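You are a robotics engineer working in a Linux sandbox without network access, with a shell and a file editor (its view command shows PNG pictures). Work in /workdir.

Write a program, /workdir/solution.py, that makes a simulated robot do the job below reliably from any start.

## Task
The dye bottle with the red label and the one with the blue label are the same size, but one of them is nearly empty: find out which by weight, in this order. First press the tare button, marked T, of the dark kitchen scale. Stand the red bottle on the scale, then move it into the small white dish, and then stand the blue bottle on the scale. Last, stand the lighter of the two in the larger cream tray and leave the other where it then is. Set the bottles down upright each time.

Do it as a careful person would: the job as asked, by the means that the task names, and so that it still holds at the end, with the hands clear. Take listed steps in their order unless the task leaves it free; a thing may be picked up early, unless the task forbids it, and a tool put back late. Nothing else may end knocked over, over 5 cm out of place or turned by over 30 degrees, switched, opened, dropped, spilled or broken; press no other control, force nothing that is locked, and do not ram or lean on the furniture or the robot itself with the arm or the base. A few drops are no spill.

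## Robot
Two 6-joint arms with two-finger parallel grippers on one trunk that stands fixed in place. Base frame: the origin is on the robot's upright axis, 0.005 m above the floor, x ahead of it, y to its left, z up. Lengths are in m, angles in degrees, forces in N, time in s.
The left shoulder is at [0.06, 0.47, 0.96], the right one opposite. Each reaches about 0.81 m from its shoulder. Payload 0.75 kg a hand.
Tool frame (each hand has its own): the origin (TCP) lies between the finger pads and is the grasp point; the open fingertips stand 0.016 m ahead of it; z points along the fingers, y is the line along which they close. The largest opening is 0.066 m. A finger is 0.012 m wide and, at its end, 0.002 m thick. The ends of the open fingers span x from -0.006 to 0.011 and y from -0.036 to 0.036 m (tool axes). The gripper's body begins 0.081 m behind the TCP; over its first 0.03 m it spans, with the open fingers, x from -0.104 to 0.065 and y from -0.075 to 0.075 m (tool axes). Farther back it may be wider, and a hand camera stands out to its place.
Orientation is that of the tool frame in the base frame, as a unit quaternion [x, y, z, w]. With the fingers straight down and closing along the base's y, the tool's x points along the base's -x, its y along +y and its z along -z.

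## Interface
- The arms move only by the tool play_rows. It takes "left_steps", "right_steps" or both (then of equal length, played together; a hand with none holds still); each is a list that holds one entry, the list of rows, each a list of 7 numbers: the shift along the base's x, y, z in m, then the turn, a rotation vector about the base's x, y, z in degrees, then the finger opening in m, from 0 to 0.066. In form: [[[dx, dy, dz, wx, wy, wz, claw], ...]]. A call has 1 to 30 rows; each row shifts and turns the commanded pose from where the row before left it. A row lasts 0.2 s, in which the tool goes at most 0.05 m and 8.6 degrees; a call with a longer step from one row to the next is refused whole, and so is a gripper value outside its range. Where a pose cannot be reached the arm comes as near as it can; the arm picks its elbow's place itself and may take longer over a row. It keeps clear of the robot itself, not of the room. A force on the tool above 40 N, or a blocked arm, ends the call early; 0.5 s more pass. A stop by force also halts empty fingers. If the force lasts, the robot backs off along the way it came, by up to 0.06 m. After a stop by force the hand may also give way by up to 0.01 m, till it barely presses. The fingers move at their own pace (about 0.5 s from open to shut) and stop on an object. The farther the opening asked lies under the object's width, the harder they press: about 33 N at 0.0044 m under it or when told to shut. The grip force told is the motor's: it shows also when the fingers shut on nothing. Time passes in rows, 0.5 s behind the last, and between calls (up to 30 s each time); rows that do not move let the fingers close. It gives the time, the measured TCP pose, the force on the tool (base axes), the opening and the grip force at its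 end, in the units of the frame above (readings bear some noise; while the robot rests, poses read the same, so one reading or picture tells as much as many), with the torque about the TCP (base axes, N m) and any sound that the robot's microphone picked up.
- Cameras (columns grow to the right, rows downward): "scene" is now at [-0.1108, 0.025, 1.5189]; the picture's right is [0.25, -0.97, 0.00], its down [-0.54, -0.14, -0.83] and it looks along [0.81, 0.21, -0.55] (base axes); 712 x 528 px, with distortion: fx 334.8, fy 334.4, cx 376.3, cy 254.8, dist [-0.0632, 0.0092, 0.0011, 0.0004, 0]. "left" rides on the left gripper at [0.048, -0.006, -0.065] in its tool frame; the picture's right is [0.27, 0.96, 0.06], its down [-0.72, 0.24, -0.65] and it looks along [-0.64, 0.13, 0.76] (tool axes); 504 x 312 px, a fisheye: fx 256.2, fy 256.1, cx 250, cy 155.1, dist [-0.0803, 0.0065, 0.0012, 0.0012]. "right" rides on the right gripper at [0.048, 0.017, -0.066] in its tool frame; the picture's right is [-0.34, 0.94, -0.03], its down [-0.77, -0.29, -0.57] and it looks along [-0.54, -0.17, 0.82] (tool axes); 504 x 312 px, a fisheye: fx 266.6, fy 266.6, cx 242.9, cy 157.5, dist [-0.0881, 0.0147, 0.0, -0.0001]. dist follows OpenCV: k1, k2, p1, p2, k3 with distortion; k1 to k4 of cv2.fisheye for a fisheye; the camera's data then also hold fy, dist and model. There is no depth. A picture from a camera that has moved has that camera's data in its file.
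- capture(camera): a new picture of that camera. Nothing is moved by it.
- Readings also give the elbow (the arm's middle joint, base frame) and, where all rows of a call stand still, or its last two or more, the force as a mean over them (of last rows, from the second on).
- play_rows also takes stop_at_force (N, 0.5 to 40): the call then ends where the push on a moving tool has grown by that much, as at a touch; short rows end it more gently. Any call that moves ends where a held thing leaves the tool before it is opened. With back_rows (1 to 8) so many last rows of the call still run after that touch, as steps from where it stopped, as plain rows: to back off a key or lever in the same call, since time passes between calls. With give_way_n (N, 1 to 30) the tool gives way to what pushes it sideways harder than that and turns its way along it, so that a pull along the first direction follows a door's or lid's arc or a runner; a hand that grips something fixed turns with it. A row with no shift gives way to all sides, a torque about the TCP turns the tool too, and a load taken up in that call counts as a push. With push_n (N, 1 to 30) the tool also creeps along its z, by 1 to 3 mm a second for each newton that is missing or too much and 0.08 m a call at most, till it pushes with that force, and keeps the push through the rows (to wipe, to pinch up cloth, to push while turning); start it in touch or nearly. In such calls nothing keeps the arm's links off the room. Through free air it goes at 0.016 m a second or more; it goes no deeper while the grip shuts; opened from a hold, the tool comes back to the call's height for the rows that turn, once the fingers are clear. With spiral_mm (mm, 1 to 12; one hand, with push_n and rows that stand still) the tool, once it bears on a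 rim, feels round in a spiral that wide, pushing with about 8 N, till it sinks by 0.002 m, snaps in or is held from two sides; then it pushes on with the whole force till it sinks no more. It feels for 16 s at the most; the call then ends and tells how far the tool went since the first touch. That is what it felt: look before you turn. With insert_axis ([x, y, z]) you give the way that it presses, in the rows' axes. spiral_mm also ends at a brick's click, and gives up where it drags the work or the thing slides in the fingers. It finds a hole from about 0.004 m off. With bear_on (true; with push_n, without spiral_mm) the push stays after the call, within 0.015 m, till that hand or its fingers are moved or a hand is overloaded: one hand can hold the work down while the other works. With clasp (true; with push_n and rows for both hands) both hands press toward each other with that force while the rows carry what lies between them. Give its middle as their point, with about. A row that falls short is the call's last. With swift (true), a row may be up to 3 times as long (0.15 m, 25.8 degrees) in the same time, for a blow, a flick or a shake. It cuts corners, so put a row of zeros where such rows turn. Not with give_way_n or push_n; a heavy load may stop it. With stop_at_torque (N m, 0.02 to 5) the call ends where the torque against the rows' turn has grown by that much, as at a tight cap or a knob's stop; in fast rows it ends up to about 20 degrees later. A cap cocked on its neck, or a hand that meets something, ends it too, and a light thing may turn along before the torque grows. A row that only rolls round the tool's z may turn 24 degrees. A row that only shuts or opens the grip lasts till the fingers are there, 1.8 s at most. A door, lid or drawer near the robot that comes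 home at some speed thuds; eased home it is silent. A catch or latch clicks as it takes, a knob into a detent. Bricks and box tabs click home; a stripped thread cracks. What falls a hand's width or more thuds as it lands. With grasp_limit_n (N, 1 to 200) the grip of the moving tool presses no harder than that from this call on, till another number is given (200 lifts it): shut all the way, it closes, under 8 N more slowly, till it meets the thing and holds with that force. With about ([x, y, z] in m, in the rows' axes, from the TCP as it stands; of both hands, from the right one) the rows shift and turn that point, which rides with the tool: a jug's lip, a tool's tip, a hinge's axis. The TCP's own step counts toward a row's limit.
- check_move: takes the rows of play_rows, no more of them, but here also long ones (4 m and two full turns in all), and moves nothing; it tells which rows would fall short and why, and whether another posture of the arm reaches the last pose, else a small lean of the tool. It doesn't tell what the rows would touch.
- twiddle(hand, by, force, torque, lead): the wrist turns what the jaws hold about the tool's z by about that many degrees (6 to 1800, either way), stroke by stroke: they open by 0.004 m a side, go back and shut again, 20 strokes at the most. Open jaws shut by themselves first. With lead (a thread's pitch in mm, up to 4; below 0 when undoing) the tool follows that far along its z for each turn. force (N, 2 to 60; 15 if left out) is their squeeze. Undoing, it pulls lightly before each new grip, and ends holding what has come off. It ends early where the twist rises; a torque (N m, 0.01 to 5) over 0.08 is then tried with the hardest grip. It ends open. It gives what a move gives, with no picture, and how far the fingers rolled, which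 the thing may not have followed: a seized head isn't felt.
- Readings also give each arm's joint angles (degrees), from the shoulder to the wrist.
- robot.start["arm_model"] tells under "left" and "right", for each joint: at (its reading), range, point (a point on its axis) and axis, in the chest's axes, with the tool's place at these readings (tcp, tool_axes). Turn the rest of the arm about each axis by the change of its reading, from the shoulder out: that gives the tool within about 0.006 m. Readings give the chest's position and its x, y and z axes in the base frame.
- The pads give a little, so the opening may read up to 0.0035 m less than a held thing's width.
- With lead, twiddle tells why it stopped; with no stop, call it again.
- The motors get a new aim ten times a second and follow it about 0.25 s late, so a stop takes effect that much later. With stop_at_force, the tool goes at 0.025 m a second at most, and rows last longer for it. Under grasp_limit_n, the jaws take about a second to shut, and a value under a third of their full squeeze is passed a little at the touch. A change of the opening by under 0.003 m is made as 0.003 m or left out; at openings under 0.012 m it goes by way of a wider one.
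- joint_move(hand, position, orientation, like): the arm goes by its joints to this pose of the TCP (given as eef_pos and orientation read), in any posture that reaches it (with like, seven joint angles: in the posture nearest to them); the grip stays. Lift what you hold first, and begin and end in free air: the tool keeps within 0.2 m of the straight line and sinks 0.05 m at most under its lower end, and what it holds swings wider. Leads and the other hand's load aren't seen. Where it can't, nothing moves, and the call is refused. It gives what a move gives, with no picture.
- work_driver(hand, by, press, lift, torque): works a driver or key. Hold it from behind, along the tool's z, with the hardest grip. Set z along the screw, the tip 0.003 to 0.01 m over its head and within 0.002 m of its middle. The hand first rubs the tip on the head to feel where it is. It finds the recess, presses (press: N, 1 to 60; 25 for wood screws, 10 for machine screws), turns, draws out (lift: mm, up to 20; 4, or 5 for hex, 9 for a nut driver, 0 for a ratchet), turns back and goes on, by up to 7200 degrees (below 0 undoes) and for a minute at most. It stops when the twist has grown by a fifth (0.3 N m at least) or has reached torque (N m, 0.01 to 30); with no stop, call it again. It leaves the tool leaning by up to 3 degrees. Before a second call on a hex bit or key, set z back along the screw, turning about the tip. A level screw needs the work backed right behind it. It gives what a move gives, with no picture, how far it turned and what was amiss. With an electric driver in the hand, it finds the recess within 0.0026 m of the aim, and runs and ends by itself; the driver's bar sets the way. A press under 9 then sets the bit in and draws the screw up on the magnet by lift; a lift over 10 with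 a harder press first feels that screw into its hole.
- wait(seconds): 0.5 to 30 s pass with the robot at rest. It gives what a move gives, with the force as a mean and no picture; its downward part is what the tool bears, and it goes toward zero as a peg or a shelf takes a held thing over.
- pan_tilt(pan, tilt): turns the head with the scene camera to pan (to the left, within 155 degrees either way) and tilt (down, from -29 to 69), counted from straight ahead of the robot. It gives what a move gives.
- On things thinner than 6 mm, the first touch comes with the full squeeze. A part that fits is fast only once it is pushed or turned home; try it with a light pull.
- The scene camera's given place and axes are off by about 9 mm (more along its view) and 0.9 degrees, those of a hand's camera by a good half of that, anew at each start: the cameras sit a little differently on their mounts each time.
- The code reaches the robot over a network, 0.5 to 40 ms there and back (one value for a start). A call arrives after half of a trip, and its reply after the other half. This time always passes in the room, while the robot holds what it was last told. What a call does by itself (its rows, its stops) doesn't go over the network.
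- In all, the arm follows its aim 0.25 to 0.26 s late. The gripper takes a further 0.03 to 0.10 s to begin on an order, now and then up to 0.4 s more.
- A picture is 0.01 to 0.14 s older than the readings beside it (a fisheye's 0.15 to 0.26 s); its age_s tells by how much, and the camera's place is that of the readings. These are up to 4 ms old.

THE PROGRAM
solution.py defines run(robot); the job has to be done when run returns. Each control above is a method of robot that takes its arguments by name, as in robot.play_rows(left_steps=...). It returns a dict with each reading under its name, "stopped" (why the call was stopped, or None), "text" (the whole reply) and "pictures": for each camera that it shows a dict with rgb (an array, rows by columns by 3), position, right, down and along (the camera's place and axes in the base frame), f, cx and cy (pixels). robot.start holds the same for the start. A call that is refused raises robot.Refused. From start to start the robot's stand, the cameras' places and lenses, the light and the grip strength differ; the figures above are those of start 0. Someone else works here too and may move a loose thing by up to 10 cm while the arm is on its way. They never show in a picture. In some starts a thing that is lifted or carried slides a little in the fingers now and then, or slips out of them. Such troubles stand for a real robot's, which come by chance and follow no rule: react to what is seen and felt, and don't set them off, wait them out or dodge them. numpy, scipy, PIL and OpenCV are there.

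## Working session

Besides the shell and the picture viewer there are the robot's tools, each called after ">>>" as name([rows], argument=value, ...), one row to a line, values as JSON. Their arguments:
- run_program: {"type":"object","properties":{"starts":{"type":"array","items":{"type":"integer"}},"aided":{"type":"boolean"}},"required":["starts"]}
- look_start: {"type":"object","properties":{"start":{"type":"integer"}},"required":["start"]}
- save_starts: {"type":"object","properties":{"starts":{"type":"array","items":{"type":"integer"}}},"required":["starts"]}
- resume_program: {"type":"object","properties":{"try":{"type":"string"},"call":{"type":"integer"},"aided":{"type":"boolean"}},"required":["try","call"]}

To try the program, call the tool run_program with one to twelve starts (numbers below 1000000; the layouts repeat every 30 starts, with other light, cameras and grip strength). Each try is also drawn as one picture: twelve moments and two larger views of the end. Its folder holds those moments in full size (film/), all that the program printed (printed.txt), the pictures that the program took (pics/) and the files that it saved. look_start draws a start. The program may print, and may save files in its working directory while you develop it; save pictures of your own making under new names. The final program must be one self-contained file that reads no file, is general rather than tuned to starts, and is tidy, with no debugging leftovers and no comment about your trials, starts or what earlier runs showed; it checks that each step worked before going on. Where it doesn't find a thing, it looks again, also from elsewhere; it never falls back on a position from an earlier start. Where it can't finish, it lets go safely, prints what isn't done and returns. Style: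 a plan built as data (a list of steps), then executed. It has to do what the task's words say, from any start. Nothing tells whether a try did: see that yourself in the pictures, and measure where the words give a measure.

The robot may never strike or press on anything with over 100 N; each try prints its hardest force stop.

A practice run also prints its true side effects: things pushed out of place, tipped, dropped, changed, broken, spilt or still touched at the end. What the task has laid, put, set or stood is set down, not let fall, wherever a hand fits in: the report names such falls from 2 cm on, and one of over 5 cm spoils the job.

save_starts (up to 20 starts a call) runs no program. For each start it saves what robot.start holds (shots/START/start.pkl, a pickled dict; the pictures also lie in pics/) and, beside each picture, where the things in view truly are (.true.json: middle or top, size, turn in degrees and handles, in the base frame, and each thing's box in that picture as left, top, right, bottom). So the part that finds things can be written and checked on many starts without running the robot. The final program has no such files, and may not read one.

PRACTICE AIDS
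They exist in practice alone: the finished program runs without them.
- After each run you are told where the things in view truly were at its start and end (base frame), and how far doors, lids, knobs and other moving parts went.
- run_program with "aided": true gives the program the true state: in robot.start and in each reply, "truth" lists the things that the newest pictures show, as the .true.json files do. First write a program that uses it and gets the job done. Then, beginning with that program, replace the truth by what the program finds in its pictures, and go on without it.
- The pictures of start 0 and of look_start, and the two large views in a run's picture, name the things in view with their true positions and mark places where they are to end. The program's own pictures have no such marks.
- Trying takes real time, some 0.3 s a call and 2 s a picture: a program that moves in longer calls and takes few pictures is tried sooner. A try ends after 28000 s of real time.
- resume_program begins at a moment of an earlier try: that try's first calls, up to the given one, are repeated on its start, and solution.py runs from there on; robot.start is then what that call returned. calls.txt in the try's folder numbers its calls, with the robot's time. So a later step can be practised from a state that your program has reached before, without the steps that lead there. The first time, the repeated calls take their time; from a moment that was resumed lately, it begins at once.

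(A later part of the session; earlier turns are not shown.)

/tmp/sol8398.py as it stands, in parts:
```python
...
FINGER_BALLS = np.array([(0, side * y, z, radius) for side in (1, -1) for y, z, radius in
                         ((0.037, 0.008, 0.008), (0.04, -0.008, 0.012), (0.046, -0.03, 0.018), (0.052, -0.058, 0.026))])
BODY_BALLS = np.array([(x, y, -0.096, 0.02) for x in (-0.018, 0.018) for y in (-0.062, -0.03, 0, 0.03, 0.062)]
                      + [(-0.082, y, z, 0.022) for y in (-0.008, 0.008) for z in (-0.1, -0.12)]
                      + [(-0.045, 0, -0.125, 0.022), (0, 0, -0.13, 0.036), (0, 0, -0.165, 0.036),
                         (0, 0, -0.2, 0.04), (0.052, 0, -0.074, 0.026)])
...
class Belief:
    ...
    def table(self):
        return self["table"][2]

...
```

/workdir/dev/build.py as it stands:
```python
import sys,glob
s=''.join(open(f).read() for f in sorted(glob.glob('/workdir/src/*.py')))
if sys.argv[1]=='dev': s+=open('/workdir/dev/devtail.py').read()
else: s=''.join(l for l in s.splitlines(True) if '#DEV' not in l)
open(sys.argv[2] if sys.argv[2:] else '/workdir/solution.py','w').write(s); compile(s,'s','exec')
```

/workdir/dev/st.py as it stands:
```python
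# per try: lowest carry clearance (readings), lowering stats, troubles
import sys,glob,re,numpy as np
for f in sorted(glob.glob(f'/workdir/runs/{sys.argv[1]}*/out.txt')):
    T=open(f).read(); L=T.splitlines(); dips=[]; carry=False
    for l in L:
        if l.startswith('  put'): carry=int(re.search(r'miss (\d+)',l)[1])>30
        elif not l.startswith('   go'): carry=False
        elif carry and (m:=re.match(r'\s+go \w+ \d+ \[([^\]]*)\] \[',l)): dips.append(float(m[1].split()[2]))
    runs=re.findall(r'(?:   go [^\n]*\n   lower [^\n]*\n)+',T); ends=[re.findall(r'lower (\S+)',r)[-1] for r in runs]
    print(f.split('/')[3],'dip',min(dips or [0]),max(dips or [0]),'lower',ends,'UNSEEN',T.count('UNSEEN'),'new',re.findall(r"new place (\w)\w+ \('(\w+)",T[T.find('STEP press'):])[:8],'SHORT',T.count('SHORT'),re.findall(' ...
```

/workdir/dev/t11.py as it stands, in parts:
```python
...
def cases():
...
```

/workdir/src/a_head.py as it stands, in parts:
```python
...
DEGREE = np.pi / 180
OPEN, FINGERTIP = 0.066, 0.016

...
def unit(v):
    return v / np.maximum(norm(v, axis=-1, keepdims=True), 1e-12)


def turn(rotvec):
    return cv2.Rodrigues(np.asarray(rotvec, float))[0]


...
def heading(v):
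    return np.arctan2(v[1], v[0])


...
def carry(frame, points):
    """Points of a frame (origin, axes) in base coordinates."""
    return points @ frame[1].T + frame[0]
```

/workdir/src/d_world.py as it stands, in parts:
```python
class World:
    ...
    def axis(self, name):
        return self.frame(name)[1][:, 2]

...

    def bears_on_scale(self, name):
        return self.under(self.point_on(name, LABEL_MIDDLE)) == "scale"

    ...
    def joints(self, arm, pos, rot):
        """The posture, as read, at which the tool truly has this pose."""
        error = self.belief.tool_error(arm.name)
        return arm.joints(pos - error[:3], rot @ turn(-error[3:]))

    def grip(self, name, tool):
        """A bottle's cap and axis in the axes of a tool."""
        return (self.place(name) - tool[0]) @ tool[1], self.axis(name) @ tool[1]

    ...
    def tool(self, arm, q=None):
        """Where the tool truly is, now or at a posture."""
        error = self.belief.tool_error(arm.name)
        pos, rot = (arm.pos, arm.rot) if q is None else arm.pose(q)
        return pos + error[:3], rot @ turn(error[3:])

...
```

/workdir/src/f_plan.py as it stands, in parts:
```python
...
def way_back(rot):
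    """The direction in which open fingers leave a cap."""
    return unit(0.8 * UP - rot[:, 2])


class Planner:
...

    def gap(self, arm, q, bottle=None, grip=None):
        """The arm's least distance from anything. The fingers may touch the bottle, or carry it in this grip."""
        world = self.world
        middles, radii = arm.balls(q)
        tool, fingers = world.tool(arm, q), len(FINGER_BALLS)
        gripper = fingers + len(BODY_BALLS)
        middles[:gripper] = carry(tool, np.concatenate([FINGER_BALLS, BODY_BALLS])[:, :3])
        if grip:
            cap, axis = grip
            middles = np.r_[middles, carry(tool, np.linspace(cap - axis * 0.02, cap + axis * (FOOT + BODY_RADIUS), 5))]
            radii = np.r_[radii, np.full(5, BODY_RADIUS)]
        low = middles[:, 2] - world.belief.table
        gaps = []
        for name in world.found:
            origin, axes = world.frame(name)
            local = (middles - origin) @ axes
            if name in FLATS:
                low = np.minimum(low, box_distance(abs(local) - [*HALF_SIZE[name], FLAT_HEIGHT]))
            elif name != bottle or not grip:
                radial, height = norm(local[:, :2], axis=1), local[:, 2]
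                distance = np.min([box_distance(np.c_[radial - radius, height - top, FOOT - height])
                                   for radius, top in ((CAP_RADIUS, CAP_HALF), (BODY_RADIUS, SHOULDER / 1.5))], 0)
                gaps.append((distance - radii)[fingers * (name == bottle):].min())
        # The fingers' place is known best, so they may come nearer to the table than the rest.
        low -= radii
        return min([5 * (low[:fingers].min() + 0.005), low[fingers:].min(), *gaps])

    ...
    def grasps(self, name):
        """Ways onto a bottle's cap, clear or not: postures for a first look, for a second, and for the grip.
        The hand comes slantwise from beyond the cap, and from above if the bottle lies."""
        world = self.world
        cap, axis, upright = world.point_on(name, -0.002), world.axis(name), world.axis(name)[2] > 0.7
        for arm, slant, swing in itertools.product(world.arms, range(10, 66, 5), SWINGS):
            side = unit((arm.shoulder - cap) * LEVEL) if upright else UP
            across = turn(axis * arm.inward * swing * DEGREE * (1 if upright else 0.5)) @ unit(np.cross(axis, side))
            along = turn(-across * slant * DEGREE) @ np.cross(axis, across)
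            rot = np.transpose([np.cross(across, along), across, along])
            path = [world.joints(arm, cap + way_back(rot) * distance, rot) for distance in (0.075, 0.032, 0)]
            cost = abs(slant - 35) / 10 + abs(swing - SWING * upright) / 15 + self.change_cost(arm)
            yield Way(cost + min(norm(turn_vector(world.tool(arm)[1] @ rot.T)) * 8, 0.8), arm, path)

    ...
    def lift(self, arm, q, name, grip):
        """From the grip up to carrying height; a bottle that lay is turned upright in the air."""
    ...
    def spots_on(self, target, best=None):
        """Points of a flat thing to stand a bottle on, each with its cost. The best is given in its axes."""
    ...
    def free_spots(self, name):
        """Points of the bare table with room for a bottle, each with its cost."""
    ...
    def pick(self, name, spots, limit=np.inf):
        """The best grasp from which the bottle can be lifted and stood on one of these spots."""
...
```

>>> run_program(starts=[101,202,203,204,205,206,207,208], aided=true)

```text
start 101: the program ran to its end; ended at 200 s after 165 calls; force stops 0; side effects: none; picture: runs/023_start101/film.png
truly, at the start (base frame, m): kitchen scale tare button middle [0.349, -0.191, 0.938], slid to -0.0 (shut 0.0, open 0.002); dye bottle middle [0.342, -0.44, 0.981], turned 74.0 degrees; kitchen scale pan top [0.398, -0.298, 0.937], turned 177.0 degrees; gem dish top [0.458, -0.461, 0.922], turned 85.0 degrees; dye bottle middle [0.548, -0.235, 0.981], turned 76.0 degrees; finished work tray top [0.567, -0.344, 0.922], turned 84.0 degrees; dye bottle cap middle [0.342, -0.44, 1.039], turned 74.0 degrees; kitchen scale middle [0.399, -0.28, 0.928], turned 177.0 degrees; gem dish middle [0.458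, -0.461, 0.928], turned 85.0 degrees; dye bottle cap middle [0.548, -0.235, 1.039], turned 76.0 degrees; finished work tray middle [0.567, -0.344, 0.928], turned 84.0 degrees; dye bottle cap middle [0.623, -0.534, 1.039], turned 84.0 degrees; dye bottle middle [0.623, -0.534, 0.981], turned 84.0 degrees
truly, at the end (base frame, m): kitchen scale tare button middle [0.349, -0.191, 0.938], slid to -0.0 (shut 0.0, open 0.002); dye bottle middle [0.569, -0.345, 0.985], turned 81.0 degrees; kitchen scale pan top [0.398, -0.298, 0.937], turned 177.0 degrees; gem dish top [0.458, -0.46, 0.922], turned 85.0 degrees; dye bottle middle [0.398, -0.298, 0.999], turned 77.0 degrees; finished work tray top [0.567, -0.344, 0.922], turned 84.0 degrees; dye bottle cap middle [0.398, -0.298, 1.057], turned 77.0 degrees; dye bottle cap middle [0.623, -0.534, 1.039], turned 84.0 degrees; gem dish middle [0.458, -0.46, 0.928], turned 85.0 degrees; dye bottle middle [0.623, -0.534, 0.981], turned 84.0 degrees; dye bottle cap middle [0.569, -0.345, 1.043], turned 81.0 degrees
truly, parts that move: kitchen scale tare button slides from 0 (shut) to 2 (open) mm: -0 at the start, -0 to 2 on the way, -0 at the end
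The red bottle weighs 71 g.
The blue bottle weighs 196 g.
Done.

start 202: the program ran to its end; ended at 168 s after 140 calls; force stops 0; side effects: none; picture: runs/023_start202/film.png
truly, at the start (base frame, m): kitchen scale tare button middle [0.328, 0.155, 0.931], slid to -0.0 (shut 0.0, open 0.002); dye bottle middle [0.534, -0.028, 0.975], turned 152.0 degrees; kitchen scale pan top [0.438, 0.115, 0.93], turned -138.0 degrees; gem dish top [0.612, 0.037, 0.915], turned 140.0 degrees; dye bottle middle [0.494, 0.275, 0.975], turned 136.0 degrees; finished work tray top [0.586, 0.22, 0.915], turned 119.0 degrees; dye bottle cap middle [0.494, 0.275, 1.033], turned 136.0 degrees; kitchen scale middle [0.426, 0.128, 0.921], turned -138.0 degrees; finished work tray middle [0.586, 0.22, 0.921], turned 119.0 degrees; dye bottle cap middle [0.534, -0.028, 1.033], turned 152.0 degrees; gem dish middle [0.612, 0.037, 0.921], turned 140.0 degrees
truly, at the end (base frame, m): kitchen scale tare button middle [0.328, 0.155, 0.931], slid to -0.0 (shut 0.0, open 0.002); dye bottle middle [0.586, 0.221, 0.979], turned 175.0 degrees; kitchen scale pan top [0.438, 0.115, 0.93], turned -138.0 degrees; gem dish top [0.612, 0.037, 0.915], turned 140.0 degrees; dye bottle middle [0.44, 0.113, 0.993], turned 117.0 degrees; finished work tray top [0.586, 0.22, 0.915], turned 119.0 degrees
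truly, parts that move: kitchen scale tare button slides from 0 (shut) to 2 (open) mm: -0 at the start, -0 to 2 on the way, -0 at the end
The red bottle weighs 71 g.
The blue bottle weighs 196 g.
Done.

start 203: the program ran to its end; ended at 190 s after 159 calls; force stops 2, the hardest at 40 N; side effects: none; picture: runs/023_start203/film.png
truly, at the start (base frame, m): kitchen scale tare button middle [0.363, 0.104, 0.922], slid to -0.0 (shut 0.0, open 0.002); dye bottle middle [0.549, -0.078, 0.966], turned 121.0 degrees; kitchen scale pan top [0.474, 0.065, 0.921], turned -137.0 degrees; gem dish top [0.641, -0.01, 0.906], turned 139.0 degrees; dye bottle middle [0.54, 0.234, 0.966], turned 136.0 degrees; finished work tray top [0.631, 0.154, 0.906], turned 124.0 degrees; dye bottle cap middle [0.54, 0.234, 1.024], turned 136.0 degrees; kitchen scale middle [0.462, 0.078, 0.912], turned -137.0 degrees; dye bottle cap middle [0.549, -0.078, 1.024], turned 121.0 degrees; finished work tray middle [0.631, 0.154, 0.912], turned 124.0 degrees; gem dish middle [0.641, -0.01, 0.912], turned 139.0 degrees
truly, at the end (base frame, m): kitchen scale tare button middle [0.363, 0.104, 0.922], slid to -0.0 (shut 0.0, open 0.002); dye bottle middle [0.629, 0.15, 0.97], turned 139.0 degrees; kitchen scale pan top [0.474, 0.065, 0.921], turned -137.0 degrees; gem dish top [0.641, -0.01, 0.906], turned 139.0 degrees; dye bottle middle [0.475, 0.064, 0.984], turned 118.0 degrees; finished work tray top [0.631, 0.154, 0.906], turned 124.0 degrees
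truly, parts that move: kitchen scale tare button slides from 0 (shut) to 2 (open) mm: -0 at the start, -0 to 2 on the way, -0 at the end
The red bottle weighs 71 g.
The blue bottle weighs 196 g.
Done.

start 204: the program ran to its end; ended at 157 s after 138 calls; force stops 0; side effects: none; picture: runs/023_start204/film.png
truly, at the start (base frame, m): kitchen scale tare button middle [0.322, 0.15, 0.938], slid to -0.0 (shut 0.0, open 0.002); dye bottle middle [0.517, -0.022, 0.981], turned 128.0 degrees; kitchen scale pan top [0.432, 0.108, 0.937], turned -139.0 degrees; gem dish top [0.613, 0.056, 0.922], turned 147.0 degrees; dye bottle middle [0.487, 0.28, 0.981], turned 153.0 degrees; finished work tray top [0.568, 0.205, 0.922], turned 132.0 degrees; dye bottle cap middle [0.487, 0.28, 1.039], turned 153.0 degrees; kitchen scale middle [0.42, 0.122, 0.928], turned -139.0 degrees; dye bottle cap middle [0.517, -0.022, 1.039], turned 128.0 degrees; finished work tray middle [0.568, 0.205, 0.928], turned 132.0 degrees; gem dish middle [0.613, 0.056, 0.928], turned 147.0 degrees
truly, at the end (base frame, m): kitchen scale tare button middle [0.322, 0.15, 0.938], slid to -0.0 (shut 0.0, open 0.002); dye bottle middle [0.57, 0.206, 0.985], turned 148.0 degrees; kitchen scale pan top [0.432, 0.108, 0.937], turned -139.0 degrees; gem dish top [0.613, 0.056, 0.922], turned 147.0 degrees; dye bottle middle [0.431, 0.106, 0.999], turned 134.0 degrees; finished work tray top [0.568, 0.205, 0.922], turned 132.0 degrees
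truly, parts that move: kitchen scale tare button slides from 0 (shut) to 2 (open) mm: -0 at the start, -0 to 2 on the way, -0 at the end
The red bottle weighs 71 g.
The blue bottle weighs 196 g.
Done.

start 205: the program ran to its end; ended at 169 s after 145 calls; force stops 0; side effects: none; picture: runs/023_start205/film.png
truly, at the start (base frame, m): kitchen scale tare button middle [0.343, 0.144, 0.93], slid to -0.0 (shut 0.0, open 0.002); dye bottle middle [0.549, -0.039, 0.974], turned 123.0 degrees; kitchen scale pan top [0.453, 0.102, 0.929], turned -138.0 degrees; gem dish top [0.634, 0.015, 0.914], turned 128.0 degrees; dye bottle middle [0.512, 0.265, 0.974], turned 142.0 degrees; finished work tray top [0.592, 0.198, 0.914], turned 133.0 degrees; dye bottle cap middle [0.512, 0.265, 1.032], turned 142.0 degrees; kitchen scale middle [0.441, 0.116, 0.92], turned -138.0 degrees; dye bottle cap middle [0.549, -0.039, 1.032], turned 123.0 degrees; finished work tray middle [0.592, 0.198, 0.92], turned 133.0 degrees; gem dish middle [0.634, 0.015, 0.92], turned 128.0 degrees
truly, at the end (base frame, m): kitchen scale tare button middle [0.343, 0.144, 0.93], slid to -0.0 (shut 0.0, open 0.002); dye bottle middle [0.588, 0.198, 0.978], turned 142.0 degrees; kitchen scale pan top [0.453, 0.102, 0.929], turned -138.0 degrees; gem dish top [0.634, 0.015, 0.914], turned 128.0 degrees; dye bottle middle [0.452, 0.102, 0.992], turned 123.0 degrees; finished work tray top [0.592, 0.198, 0.914], turned 133.0 degrees
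truly, parts that move: kitchen scale tare button slides from 0 (shut) to 2 (open) mm: -0 at the start, -0 to 2 on the way, -0 at the end
The red bottle weighs 71 g.
The blue bottle weighs 196 g.
Done.

start 206: the program ran to its end; ended at 207 s after 146 calls; force stops 0; side effects: none; picture: runs/023_start206/film.png
truly, at the start (base frame, m): kitchen scale tare button middle [0.352, 0.12, 0.929], slid to -0.0 (shut 0.0, open 0.002); dye bottle middle [0.52, -0.07, 0.973], turned 116.0 degrees; kitchen scale pan top [0.458, 0.069, 0.928], turned -143.0 degrees; gem dish top [0.6, -0.033, 0.913], turned 115.0 degrees; dye bottle middle [0.521, 0.222, 0.973], turned 113.0 degrees; finished work tray top [0.617, 0.153, 0.913], turned 143.0 degrees; dye bottle cap middle [0.521, 0.222, 1.031], turned 113.0 degrees; dye bottle cap middle [0.52, -0.07, 1.031], turned 116.0 degrees; kitchen scale middle [0.447, 0.083, 0.919], turned -143.0 degrees; gem dish middle [0.6, -0.033, 0.919], turned 115.0 degrees; finished work tray middle [0.617, 0.153, 0.919], turned 143.0 degrees
truly, at the end (base frame, m): kitchen scale tare button middle [0.352, 0.119, 0.929], slid to -0.0 (shut 0.0, open 0.002); dye bottle middle [0.617, 0.153, 0.977], turned 121.0 degrees; gem dish top [0.6, -0.033, 0.913], turned 115.0 degrees; dye bottle middle [0.436, 0.072, 0.991], turned 95.0 degrees; finished work tray top [0.617, 0.153, 0.913], turned 143.0 degrees
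truly, parts that move: kitchen scale tare button slides from 0 (shut) to 2 (open) mm: -0 at the start, -0 to 2 on the way, -0 at the end
The red bottle weighs 71 g.
The blue bottle weighs 196 g.
Done.

start 207: the program ran to its end; ended at 204 s after 85 calls; force stops 0; side effects: red dye tipped; red dye was dropped, not set down; picture: runs/023_start207/film.png
truly, at the start (base frame, m): kitchen scale tare button middle [0.315, 0.13, 0.938], slid to -0.0 (shut 0.0, open 0.002); dye bottle middle [0.522, -0.027, 0.981], turned 153.0 degrees; kitchen scale pan top [0.429, 0.103, 0.937], turned -131.0 degrees; gem dish top [0.598, 0.034, 0.922], turned 143.0 degrees; dye bottle middle [0.477, 0.267, 0.981], turned 146.0 degrees; finished work tray top [0.569, 0.216, 0.922], turned 130.0 degrees; dye bottle cap middle [0.477, 0.267, 1.039], turned 146.0 degrees; kitchen scale middle [0.416, 0.115, 0.928], turned -131.0 degrees; dye bottle cap middle [0.522, -0.027, 1.039], turned 153.0 degrees; finished work tray middle [0.569, 0.216, 0.928], turned 130.0 degrees; gem dish middle [0.598, 0.034, 0.928], turned 143.0 degrees
truly, at the end (base frame, m): kitchen scale tare button middle [0.315, 0.13, 0.938], slid to -0.0 (shut 0.0, open 0.002); dye bottle middle [0.568, -0.041, 0.947], turned -130.0 degrees; kitchen scale pan top [0.429, 0.103, 0.937], turned -131.0 degrees; gem dish top [0.598, 0.034, 0.922], turned 143.0 degrees; dye bottle middle [0.477, 0.267, 0.981], turned 146.0 degrees; finished work tray top [0.569, 0.216, 0.922], turned 130.0 degrees; dye bottle cap middle [0.477, 0.267, 1.039], turned 146.0 degrees
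truly, parts that move: kitchen scale tare button slides from 0 (shut) to 2 (open) mm: -0 at the start, -0 to 2 on the way, -0 at the end
Trouble with 'press the tare button': the left camera doesn't show the scale.
Trouble with 'press the tare button': the left camera doesn't show the scale.
Trouble with 'press the tare button': the left camera doesn't show the scale.
Trouble with 'stand the red bottle on the scale and read its weight': the bottle slipped out of the fingers.
Trouble with 'stand the red bottle on the scale and read its weight': there is no clear way to the red bottle.
Trouble with 'stand the red bottle on the scale and read its weight': there is no clear way to the red bottle.
Trouble with 'stand the red bottle on the scale and read its weight': there is no clear way to the red bottle.
Trouble with 'stand the red bottle on the scale and read its weight': there is no clear way to the red bottle.
Not done: stand the red bottle on the scale and read its weight; move the red bottle into the dish; stand the blue bottle on the scale and read its weight; stand the lighter bottle in the tray; clear the hands and check the outcome.

start 208: the program ran to its end; ended at 188 s after 158 calls; force stops 0; side effects: none; picture: runs/023_start208/film.png
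truly, at the start (base frame, m): kitchen scale tare button middle [0.312, 0.136, 0.934], slid to -0.0 (shut 0.0, open 0.002); dye bottle middle [0.524, -0.041, 0.977], turned 138.0 degrees; kitchen scale pan top [0.423, 0.095, 0.933], turned -138.0 degrees; gem dish top [0.606, 0.026, 0.918], turned 156.0 degrees; dye bottle middle [0.461, 0.247, 0.977], turned 146.0 degrees; finished work tray top [0.565, 0.2, 0.918], turned 145.0 degrees; dye bottle cap middle [0.461, 0.247, 1.035], turned 146.0 degrees; kitchen scale middle [0.411, 0.108, 0.924], turned -138.0 degrees; finished work tray middle [0.565, 0.2, 0.924], turned 145.0 degrees; dye bottle cap middle [0.524, -0.041, 1.035], turned 138.0 degrees; gem dish middle [0.606, 0.026, 0.924], turned 156.0 degrees
truly, at the end (base frame, m): kitchen scale tare button middle [0.312, 0.136, 0.934], slid to -0.0 (shut 0.0, open 0.002); dye bottle middle [0.566, 0.203, 0.981], turned 157.0 degrees; kitchen scale pan top [0.423, 0.095, 0.933], turned -138.0 degrees; gem dish top [0.606, 0.026, 0.918], turned 156.0 degrees; dye bottle middle [0.421, 0.095, 0.995], turned 130.0 degrees; finished work tray top [0.565, 0.2, 0.918], turned 145.0 degrees
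truly, parts that move: kitchen scale tare button slides from 0 (shut) to 2 (open) mm: -0 at the start, -0 to 2 on the way, -0 at the end
Trouble with 'press the tare button': the left camera doesn't show the scale.
The red bottle weighs 71 g.
The blue bottle weighs 196 g.
Done.
```

```bash
cd /workdir; python3 dev/st.py 023 | cut -c1-260; grep -av "^   go" runs/023_start207/out.txt | cut -c1-170 | head -90
```

```text
023_start101 dip -4.2 3.1 lower ['-0.2', '0.7', '-0.2', '0.7'] UNSEEN 2 new [] SHORT 0 []
023_start202 dip -10.3 2.7 lower ['-0.3', '0.7', '-0.8', '1.5'] UNSEEN 0 new [('l', 'red')] SHORT 0 []
023_start203 dip -11.7 3.1 lower ['-0.7', '2.0', '-0.6', '-3.3'] UNSEEN 0 new [('s', 'red')] SHORT 0 []
023_start204 dip -3.7 2.4 lower ['-0.1', '0.8', '-0.5', '0.7'] UNSEEN 0 new [] SHORT 0 []
023_start205 dip -8.2 3.1 lower ['-3.4', '-1.2', '-1.8', '-4.1'] UNSEEN 0 new [('s', 'red'), ('s', 'red'), ('l', 'blue'), ('s', 'red'), ('s', 'red')] SHORT 0 []
023_start206 dip -7.5 4.0 lower ['-0.9', '1.0', '-2.6', '0.2'] UNSEEN 1 new [('s', 'blue')] SHORT 0 []
023_start207 dip -2.0 5.1 lower [] UNSEEN 0 new [('s', 'scale'), ('s', 'red'), ('s', 'blue'), ('s', 'yellow'), ('s', 'tray'), ('s', 'dish'), ('s', 'scale'), ('s', 'red')] SHORT 0 ["the left camera doesn't show the scale", "the left camera doesn't show the scal
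023_start208 dip -10.0 3.4 lower ['-0.4', '-0.3', '-2.1', '-0.3'] UNSEEN 0 new [('s', 'scale'), ('s', 'red'), ('s', 'blue'), ('s', 'yellow'), ('s', 'tray'), ('s', 'dish'), ('l', 'blue'), ('s', 'red')] SHORT 0 ["the left camera doesn't show the scale"]
STEP find the things
    new place scene ('scale', 80, 80, 2, None)
    new place scene ('red', 107, 107, 4, None)
    new place scene ('blue', 109, 109, 4, None)
    new place scene ('yellow', 109, 109, 4, None)
    new place scene ('tray', 0.7, 48, 0, None)
    new place scene ('dish', 0.72, 44, 0, None)
 look 16s scene  S T[8,-25,12] D[5,-26,12] R B[9,-24,13] Y 
STEP have both bottles upright and the scale empty
STEP press the tare button
  way scale left 1.6 [ -51.2   17.1   92.    -7.7   52.1 -158.4] pitch 69.0
 look 24s left  no-scale [0, 0, 0, 0, 0, 0]
 look 24s scene  S[5,-22,12] no-tray D[5,-26,12] R[2,-25,13] Y 
TROUBLE the left camera doesn't show the scale
    new place scene ('scale', 80, 80, 2, None)
    new place scene ('red', 107, 107, 4, None)
    new place scene ('blue', 109, 109, 4, None)
    new place scene ('yellow', 109, 109, 5, None)
    new place scene ('tray', 0.7, 48, 0, None)
    new place scene ('dish', 0.72, 44, 0, None)
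 look 30s scene  S T[8,-25,12] D[5,-26,12] R B[9,-24,13] Y 
  way scale left 1.6 [ -51.2   17.1   92.    -7.7   52.1 -158.4] pitch 69.0
 look 37s left  no-scale [0, 0, 0, 0, 0, 0]
 look 37s scene  S[4,-22,12] no-tray D[5,-26,12] R[2,-25,13] Y 
TROUBLE the left camera doesn't show the scale
    new place scene ('scale', 80, 80, 2, None)
    new place scene ('red', 107, 107, 4, None)
    new place scene ('blue', 109, 109, 4, None)
    new place scene ('yellow', 109, 109, 5, None)
    new place scene ('tray', 0.69, 48, 0, None)
    new place scene ('dish', 0.72, 44, 0, None)
 look 44s scene  S T[8,-25,12] D[6,-26,12] R B[9,-24,13] Y 
  way scale left 1.6 [ -51.2   17.    92.    -7.7   52.1 -158.4] pitch 69.0
 look 51s left  no-scale [0, 0, 0, 0, 0, 0]
 look 51s scene  S[5,-22,12] no-tray D[5,-26,12] R[2,-25,13] Y 
TROUBLE the left camera doesn't show the scale
    new place scene ('scale', 80, 80, 2, None)
    new place scene ('red', 107, 107, 4, None)
    new place scene ('blue', 109, 109, 4, None)
    new place scene ('yellow', 109, 109, 5, None)
    new place scene ('tray', 0.7, 48, 0, None)
    new place scene ('dish', 0.72, 44, 0, None)
 look 57s scene  S T[9,-25,12] D[5,-26,12] R B[9,-24,13] Y 
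  way scale left 1.6 [ -51.2   17.1   91.9   -7.7   52.1 -158.4] pitch 69.0
 look 64s left  S[5,-1,3] [0, -7, 2, 0, 3, 1]
  way scale left 0.6 [ -49.2   15.    96.1   -6.5   52.4 -159.9] pitch 72.0
 look 67s left  S[5,0,2] [1, -7, 2, 0, 2, 1]
   press [-1.3 -0.9  5.1] 0
   press [-1.  -0.7  1.8] 0
   press [-0.6 -1.2 -0.8] 0
   press [ 0.4  0.  -3. ] 1
   press [ 0.7  0.1 -4.6] 3
   press [ 1.1 -0.5 -5.7] 5
 look 78s left  S[5,0,1] B[8,-1,2] [0, -7, 2, -1, 3, 1]
 look 80s left  S[4,0,-1] T[6,-2,-1] B[6,-2,0] [2, -5, 5, 0, 3, 1]
display 0 0.98 [1. 1.]
 look 81s left  S[4,0,-1] B[6,-2,0] [2, -5, 5, 0, 3, 1]
display 0 0.98 [1. 1.]
STEP stand the red bottle on the scale and read its weight
 look 81s scene  S[4,0,-1] T[6,-1,-1] D[4,-2,-1] R[3,-2,0] B[6,-1,0] Y[7,-3,0] 
  way red left 1.0 [ -42.3   47.9   44.1  -24.3   40.5 -149. ] pitch 38.0
 look 85s left  R[1,-3,-1] [2, -4, 4, 0, 2, 0]
  way red left 0.4 [ -42.6   47.5   44.9  -24.3   39.2 -148.7] pitch 37.0
 look 87s left  R[1,-3,-1] [2, -4, 5, 0, 2, 0]
 look 90s shut  R[0,-3,-1] 
 look 91s left  no-scale R[2,-2,-3]t0/1 [2, -4, 4, 0, 2, 0]
 look 91s scene  S[3,-1,-2] T[4,-2,-2] D[2,-3,-2] R[3,-3,-2]t1/1 B[5,-2,-1] 
  put red ('scale',) seen 0.2 miss 161 [-0.3 -0.5 -0.5] [ 47.   -0.8 -32.7]
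TROUBLE the bottle slipped out of the fingers
    new place scene ('scale', 80, 80, 2, None)
    new place scene ('red', 91, 91, 4, None)
    new place scene ('blue', 109, 109, 5, None)
    new place scene ('yellow', 109, 109, 4, None)
    new place scene ('tray', 0.71, 48, 0, None)
    new place scene ('dish', 0.78, 42, 0, None)
 look 104s scene  S T[9,-23,12] D[4,-25,12] R B[9,-23,13] Y 
 look 124s right  no-scale no-tray D[-2,1,12] R[-8,2,15]t91/90 Y[2,1,12] [2, -7, 1, -1, -1, 1]
    new place right ('red', 114, 114, 5, 26)
 look 142s right  S[-2,0,7] T[0,1,7] D[-3,-1,7] R[-2,7,-3]t93/90 [1, -2, 3, 2, 2, 3]
 look 148s right  S[-2,1,6] T[-1,2,6] D[-3,0,6] R[-2,5,0]t92/90 B[-2,0,7] [1, -4, 4, 2, 2, 3]
TROUBLE there is no clear way to the red bottle
    new place scene ('scale', 80, 80, 2, None)
    new place scene ('red', 93, 93, 5, None)
    new place scene ('blue', 109, 109, 5, None)
    new place scene ('yellow', 109, 109, 4, None)
    new place scene ('tray', 0.71, 48, 0, None)
    new place scene ('dish', 0.79, 42, 0, None)
 look 153s scene  S T[10,-23,12] D[5,-25,12] R B[9,-23,13] Y 
 look 160s right  S[7,-2,-6] T[9,-2,-6] D[6,-2,-6] R[2,-2,-5]t91/90 B[8,-3,-4] Y [1, -6, 4, 1, 1, 3]
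 look 165s right  S[5,-2,-5] T[8,-2,-5] D[4,-2,-5] R[1,-2,-4]t91/90 B[6,-3,-3] [1, -6, 3, 1, 1, 3]
```

View /workdir/runs/023_start207/film.png

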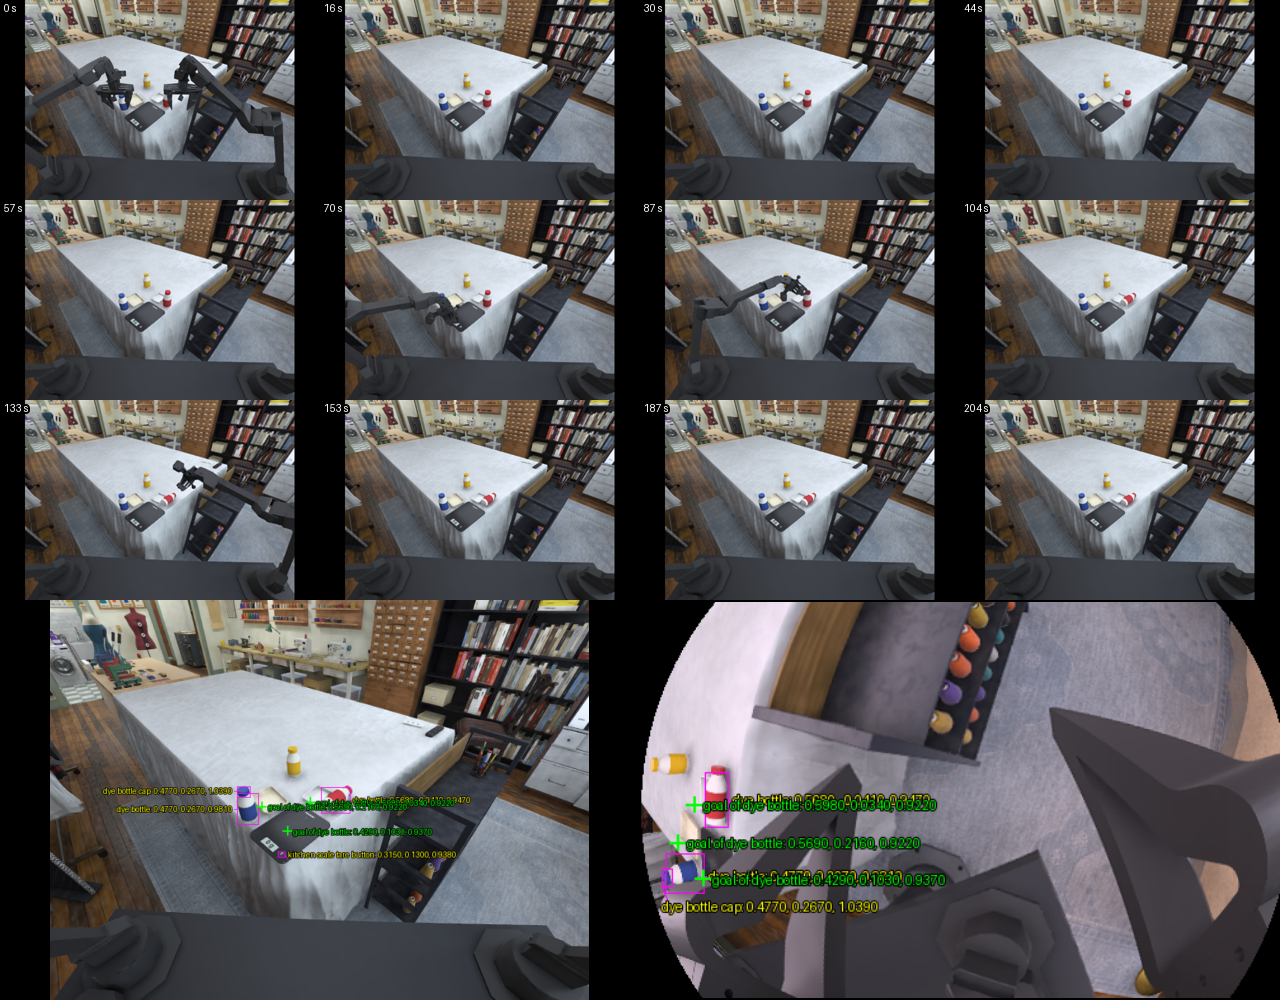

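```bash
cd /workdir; head -40 dev/t12.py | cut -c1-220; echo ----; head -30 dev/t10.py | cut -c1-220; cat runs/023_start207/calls.txt | sed -n 40,56p | cut -c1-140; grep -a "TROUBLE\|look" runs/019_start67/out.txt | grep -a -A2 slipped | cut -c1-150; head -3 runs/021_start67/calls.txt | cut -c1-200
```

```text
from t11 import *
st=pickle.load(open('/workdir/shots/0/start.pkl','rb')); print(st['arm_model']['left']['range'])
import collections; C=collections.Counter(); N=0
for k,j,w,P,c,yaw in cases():
    axis=w.axis('red'); ok=set(); N+=1
    for tag,h,flip,twist in(('cap',-.002,1,0),('flip',-.002,-1,0),('tw',-.002,1,12),('tw',-.002,1,-12),('body',-.055,1,0),('bflip',-.055,-1,0),('foot',-.105,1,0),('foot',-.105,-1,0)):
        cap=w.point_on('red',h)
        for arm,slant,roll in itertools.product(w.arms,range(-60,66,5),(0,11,-11,22,-22)):
            t=tag+('+' if slant>=10 else '-')
            if t in ok or arm.spare_reach(cap)<0: continue
            across=turn(axis*roll*DEGREE)@unit(np.cross(axis,UP)); along=turn(-across*slant*DEGREE)@np.cross(axis,across); across=flip*turn(along*twist*DEGREE)@across
            rot=np.transpose([np.cross(across,along),across,along])
            path=[w.joints(arm,cap+way_back(rot)*d,rot) for d in(.075,.032,0)]
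            if P.cost(arm,path,'red')<np.inf: ok.add(t)
        if 'cap+' in ok: break
    if 'cap+' not in ok: C.update(ok); C['none']+=not ok; C['all']+=1; C['capany']+=bool(ok&{'cap-','flip-','flip+'})
print(N,C)
----
# lying bottles along the carry paths
from t9 import *
rng=np.random.default_rng(0); res=[]
for k in range(30):
    w=world_of(k); P=Planner(w); s=f'{k}'
    if not w.upright('red'): continue
    for j in range(4):
        a,b=[(w.place('red'),w.place('scale')),(w.place('dish'),w.place('scale')),(w.place('dish'),w.place('tray')),(w.place('dish'),w.place('tray'))][j]
        p=a+(b-a)*rng.uniform(.3,.7); yaw=rng.uniform(-np.pi,np.pi); ax=np.array([np.cos(yaw),np.sin(yaw),0]); c=p+ax*.1
        old=w.belief['red'].copy(); z=.028+(.018 if w.under(c) or w.under(c-ax*.06) else 0)
        if min(norm((c-w.place(o))[:2]) for o in('blue','yellow'))<.05: continue
        w.belief['red'][:]=np.r_[c[:2],z,tilt_to(ax)]; t=time.time()
        way=P.pick('red',P.spots_on(['scale','dish','tray','tray'][j])); tag=''
        if way.cost==np.inf: way=P.pick('red',P.free_spots('red')); tag='f'
        arm=max(w.arms,key=lambda a:a.spare_reach(c))
        s+=f" | d{norm((c-arm.shoulder)[:2]):.2f} y{(np.degrees(yaw-heading(c-arm.shoulder))+180)%360-180:4.0f} {tag}{way.cost:.0f} {time.time()-t:.0f}s"; res.append(way.cost<np.inf); w.belief['red'][:]=old
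    print(s,flush=True)
print(np.mean(res))
40 81.7 s capture
41 85.1 s play_rows
42 85.1 s capture
43 86.8 s play_rows
44 86.8 s capture
45 88.1 s play_rows
46 89.6 s play_rows
47 91.0 s play_rows
48 91.0 s capture
49 91.8 s capture
50 93.9 s play_rows
51 96.0 s play_rows
52 97.5 s play_rows
53 99.1 s play_rows
54 103.6 s play_rows
55 103.6 s capture
56 113.3 s play_rows
TROUBLE the bottle slipped out of the fingers
 look 153s scene  S T[16,8,3] D[13,7,3] R B[10,6,2] Y 
 look 160s right  no-scale T[4,2,3] D[1,2,3] R[1,0,3]t91/90 [2, 1, 0, 0, 1, -5]
1 5.6 s play_rows
2 12.2 s play_rows
3 16.1 s play_rows
```

```bash
cd /workdir; cat dev/t11.py | cut -c1-240 | head -16; sed -n 1,16p dev/t9.py | cut -c1-200; mkdir -p dev/src_bak1; cp src/* dev/src_bak1/
```

```text
from t9 import *
rng=np.random.default_rng(0); res=[]
def cases():
  for k in range(30):
    w=world_of(k); P=Planner(w)
    if not w.upright('red'): continue
    for j in range(8):
        a,b=[(w.place('red'),w.place('scale')),(w.place('dish'),w.place('scale')),(w.place('dish'),w.place('tray')),(w.place('dish'),w.place('tray'))][j%4]
        p=a+(b-a)*rng.uniform(.15,.8); yaw=rng.uniform(-np.pi,np.pi); ax=np.array([np.cos(yaw),np.sin(yaw),0]); c=p+ax*.135
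        old=w.belief['red'].copy(); z=.028+(.018 if w.under(c-ax*.04) or w.under(c-ax*.08) else 0)
        if min(norm((c-ax*t-w.place(o))[:2]) for o in('blue','yellow') for t in(0,.05,.1))<.055: continue
        w.belief['red'][:]=np.r_[c[:2],z,tilt_to(ax)]
        yield k,j,w,P,c,yaw
        w.belief['red'][:]=old
if __name__=='__main__':
  for k,j,w,P,c,yaw in cases():
# planner on the true layouts
import os,sys,glob,json
_f=f'/tmp/sol{os.getpid()}.py'; os.system('python3 /workdir/dev/build.py dev '+_f); exec(compile(open(_f).read(),_f,'exec'))
def world_of(k):
    d=f'/workdir/shots/{k}'; st=pickle.load(open(d+'/start.pkl','rb')); T=[]
    for kk in range(k%30,120,30):
      for f in glob.glob(f'/workdir/shots/{kk}/pics/*.true.json'):
        t=json.load(open(f)); T+=t if isinstance(t,list) else t['things']
    arms={h:Arm(h,st) for h in('left','right')}; w=World(list(arms.values()))
    g=lambda n:[t for t in T if t['name']==n]
    z=g('kitchen scale')[0]['foot_top_z'][0]; w.belief.reset('table',np.r_[0,0,z,0,0,0],np.zeros(6))
    for n,tn in _TN.items():
        t=g(tn)[0]; w.belief.reset(n,np.r_[t.get('centre',t.get('top'))[:2],0,0,0,t['yaw']*DEGREE],np.zeros(6)); w.found.add(n)
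    B=g('dye bottle')+g('dye bottle cap')
    for n,f in(('red','dish'),('blue','tray')):
        t=min([b for b in B if n=='red' or b['tilt']<50],key=lambda t:norm(t['centre']-w.place(f))); w.belief.reset(n,np.r_[t['centre'][:2],.121,0,0,0],np.zeros(6)); w.found.add(n)
```

```bash
cd /workdir; python3 - <<'E'
import sys; sys.path.insert(0,'dev'); from sub import sub
sub('a_head.py','OPEN, FINGERTIP = 0.066, 0.016','OPEN, NARROW, FINGERTIP = 0.066, 0.048, 0.016')
sub('f_plan.py','''    def gap(self, arm, q, bottle=None, grip=None):''','''    def opening(self, bottle):
        """The fingers open less for a bottle that lies, so that one of them fits between its cap and the table."""
        return NARROW if bottle and self.world.lies(bottle) else OPEN

    def gap(self, arm, q, bottle=None, grip=None):''')
sub('f_plan.py','''        middles[:gripper] = carry(tool, np.concatenate([FINGER_BALLS, BODY_BALLS])[:, :3])
''','''        closing = np.sign(FINGER_BALLS) * [0, (OPEN - self.opening(bottle)) / 2, 0, 0]
        middles[:gripper] = carry(tool, np.concatenate([FINGER_BALLS - closing, BODY_BALLS])[:, :3])
''')
sub('f_plan.py','world.axis(name), world.axis(name)[2] > 0.7','world.axis(name), not world.lies(name)')
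sub('f_plan.py','''            across = turn(axis * arm.inward * swing * DEGREE * (1 if upright else 0.5)) @ unit(np.cross(axis, side))
''','''            across = turn(axis * arm.inward * swing * DEGREE * (1 if upright else KK)) @ unit(np.cross(axis, side))
''')
sub('f_plan.py','''            path = [world.joints(arm, cap + way_back(rot) * distance, rot) for distance in (0.075, 0.032, 0)]
            cost = abs(slant''','''            point = cap - along * DD * abs(across[2])
            path = [world.joints(arm, point + way_back(rot) * distance, rot) for distance in (0.075, 0.032, 0)]
            cost = abs(slant''')
sub('d_world.py','''    def bears_on_scale(self, name):''','''    def lies(self, name):
        return self.axis(name)[2] < np.cos(45 * DEGREE)

    def bears_on_scale(self, name):''')
E
cat > dev/t13.py <<'E'
import t9
from t11 import *
t9.NARROW,t9.KK,t9.DD=map(float,sys.argv[1:4])
ok=[];bad=[]
for k,j,w,P,c,yaw in cases():
    good=False
    for cost,arm,path in sorted(P.grasps('red'),key=lambda w:w.cost):
        if P.cost(arm,path,'red')<np.inf and P.lift(arm,path[-1],'red',w.grip('red',w.tool(arm,path[-1]))).cost<np.inf: good=True; break
    ok.append(good)
    if not good: bad.append(f'{k}:'+'/'.join(f"{norm((c-a.shoulder)[:2])*100:.0f},{(np.degrees(yaw-heading(c-a.shoulder))+180)%360-180:.0f}" for a in w.arms if norm((c-a.shoulder)[:2])<.9))
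print(sys.argv[1:],len(ok),np.mean(ok)); print(' '.join(bad) if len(sys.argv)>4 else '')
E
cd dev; export OMP_NUM_THREADS=1; (timeout 550 python3 t13.py .066 .5 0 & timeout 550 python3 t13.py .048 1.15 .01 v; wait)
```

```text
['.066', '.5', '0'] 223 0.5022421524663677

['.048', '1.15', '.01', 'v'] 223 0.6591928251121076
0:63,-77/72,-165 1:87,75/47,-8 1:54,34 1:54,35 1:54,-38 2:71,-20/83,-94 2:69,66 3:49,16 4:51,-174/80,96 4:75,10/77,-66 4:75,11 5:69,37/75,-45 6:67,46/82,-32 6:60,104 7:56,-15 7:42,-173 7:41,-171 7:86,76/57,-4 8:63,48/85,-30 8:67,41 8:74,1/83,-72 9:37,-171 10:73,12/77,-66 10:72,-37/83,-111 10:53,153/88,74 10:65,34/83,-44 11:51,43 11:59,15 11:56,3 12:59,27 12:55,34 13:70,-62 13:76,118/78,43 13:74,-59 13:82,35/68,-42 14:81,109/46,17 14:51,-58 14:59,-17 14:88,176/39,90 15:70,31/75,-49 15:79,7/81,-65 16:77,-31/82,-103 16:71,-61/75,-141 16:77,10/75,-67 17:76,4/85,-68 17:69,29/75,-52 19:79,8/83,-63 19:73,57 19:70,52 19:65,103/87,28 20:56,-61 21:89,36/75,-34 21:78,-88 21:83,93/88,27 21:71,177/74,97 22:72,51/85,-22 22:64,102/88,28 22:70,56/86,-17 23:59,105/78,20 23:66,65/79,-16 24:74,1/74,-77 24:73,11/76,-67 25:77,23/80,-50 25:81,-3/82,-73 26:58,153/78,67 26:70,69/75,-11 26:74,51 27:67,49/77,-33 27:70,71/90,-1 28:67,41/79,-38 28:64,95/89,21 28:53,91/82,6 28:51,151/83,66 29:76,-13/81,-86 29:72,47 29:69,74
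```

```bash
cd /workdir; python3 - <<'E'
import sys; sys.path.insert(0,'dev'); from sub import sub
sub('f_plan.py','range(10, 66, 5)','range(int(SS), 66, 5)')
E
cat > dev/t13.py <<'E'
import t9
from t11 import *
t9.NARROW,t9.KK,t9.DD,t9.SS=map(float,sys.argv[1:5])
ok=[];bad=[]
for k,j,w,P,c,yaw in cases():
    good=P.pick('red',P.spots_on(['scale','dish','tray','tray'][j%4])[::3]+P.free_spots('red')[::9]).cost<np.inf
    ok.append(good)
    if not good: bad.append(f'{k}:'+'/'.join(f"{norm((c-a.shoulder)[:2])*100:.0f},{(np.degrees(yaw-heading(c-a.shoulder))+180)%360-180:.0f}" for a in w.arms if norm((c-a.shoulder)[:2])<.9))
print(sys.argv[1:],len(ok),np.mean(ok)); print(' '.join(bad) if len(sys.argv)>5 else '')
E
cd dev; export OMP_NUM_THREADS=1; (timeout 550 python3 t13.py .048 1.15 .01 10 & timeout 550 python3 t13.py .048 1.15 .01 -5; wait)
```

```text
['.048', '1.15', '.01', '10'] 223 0.6322869955156951

['.048', '1.15', '.01', '-5'] 223 0.6636771300448431
```

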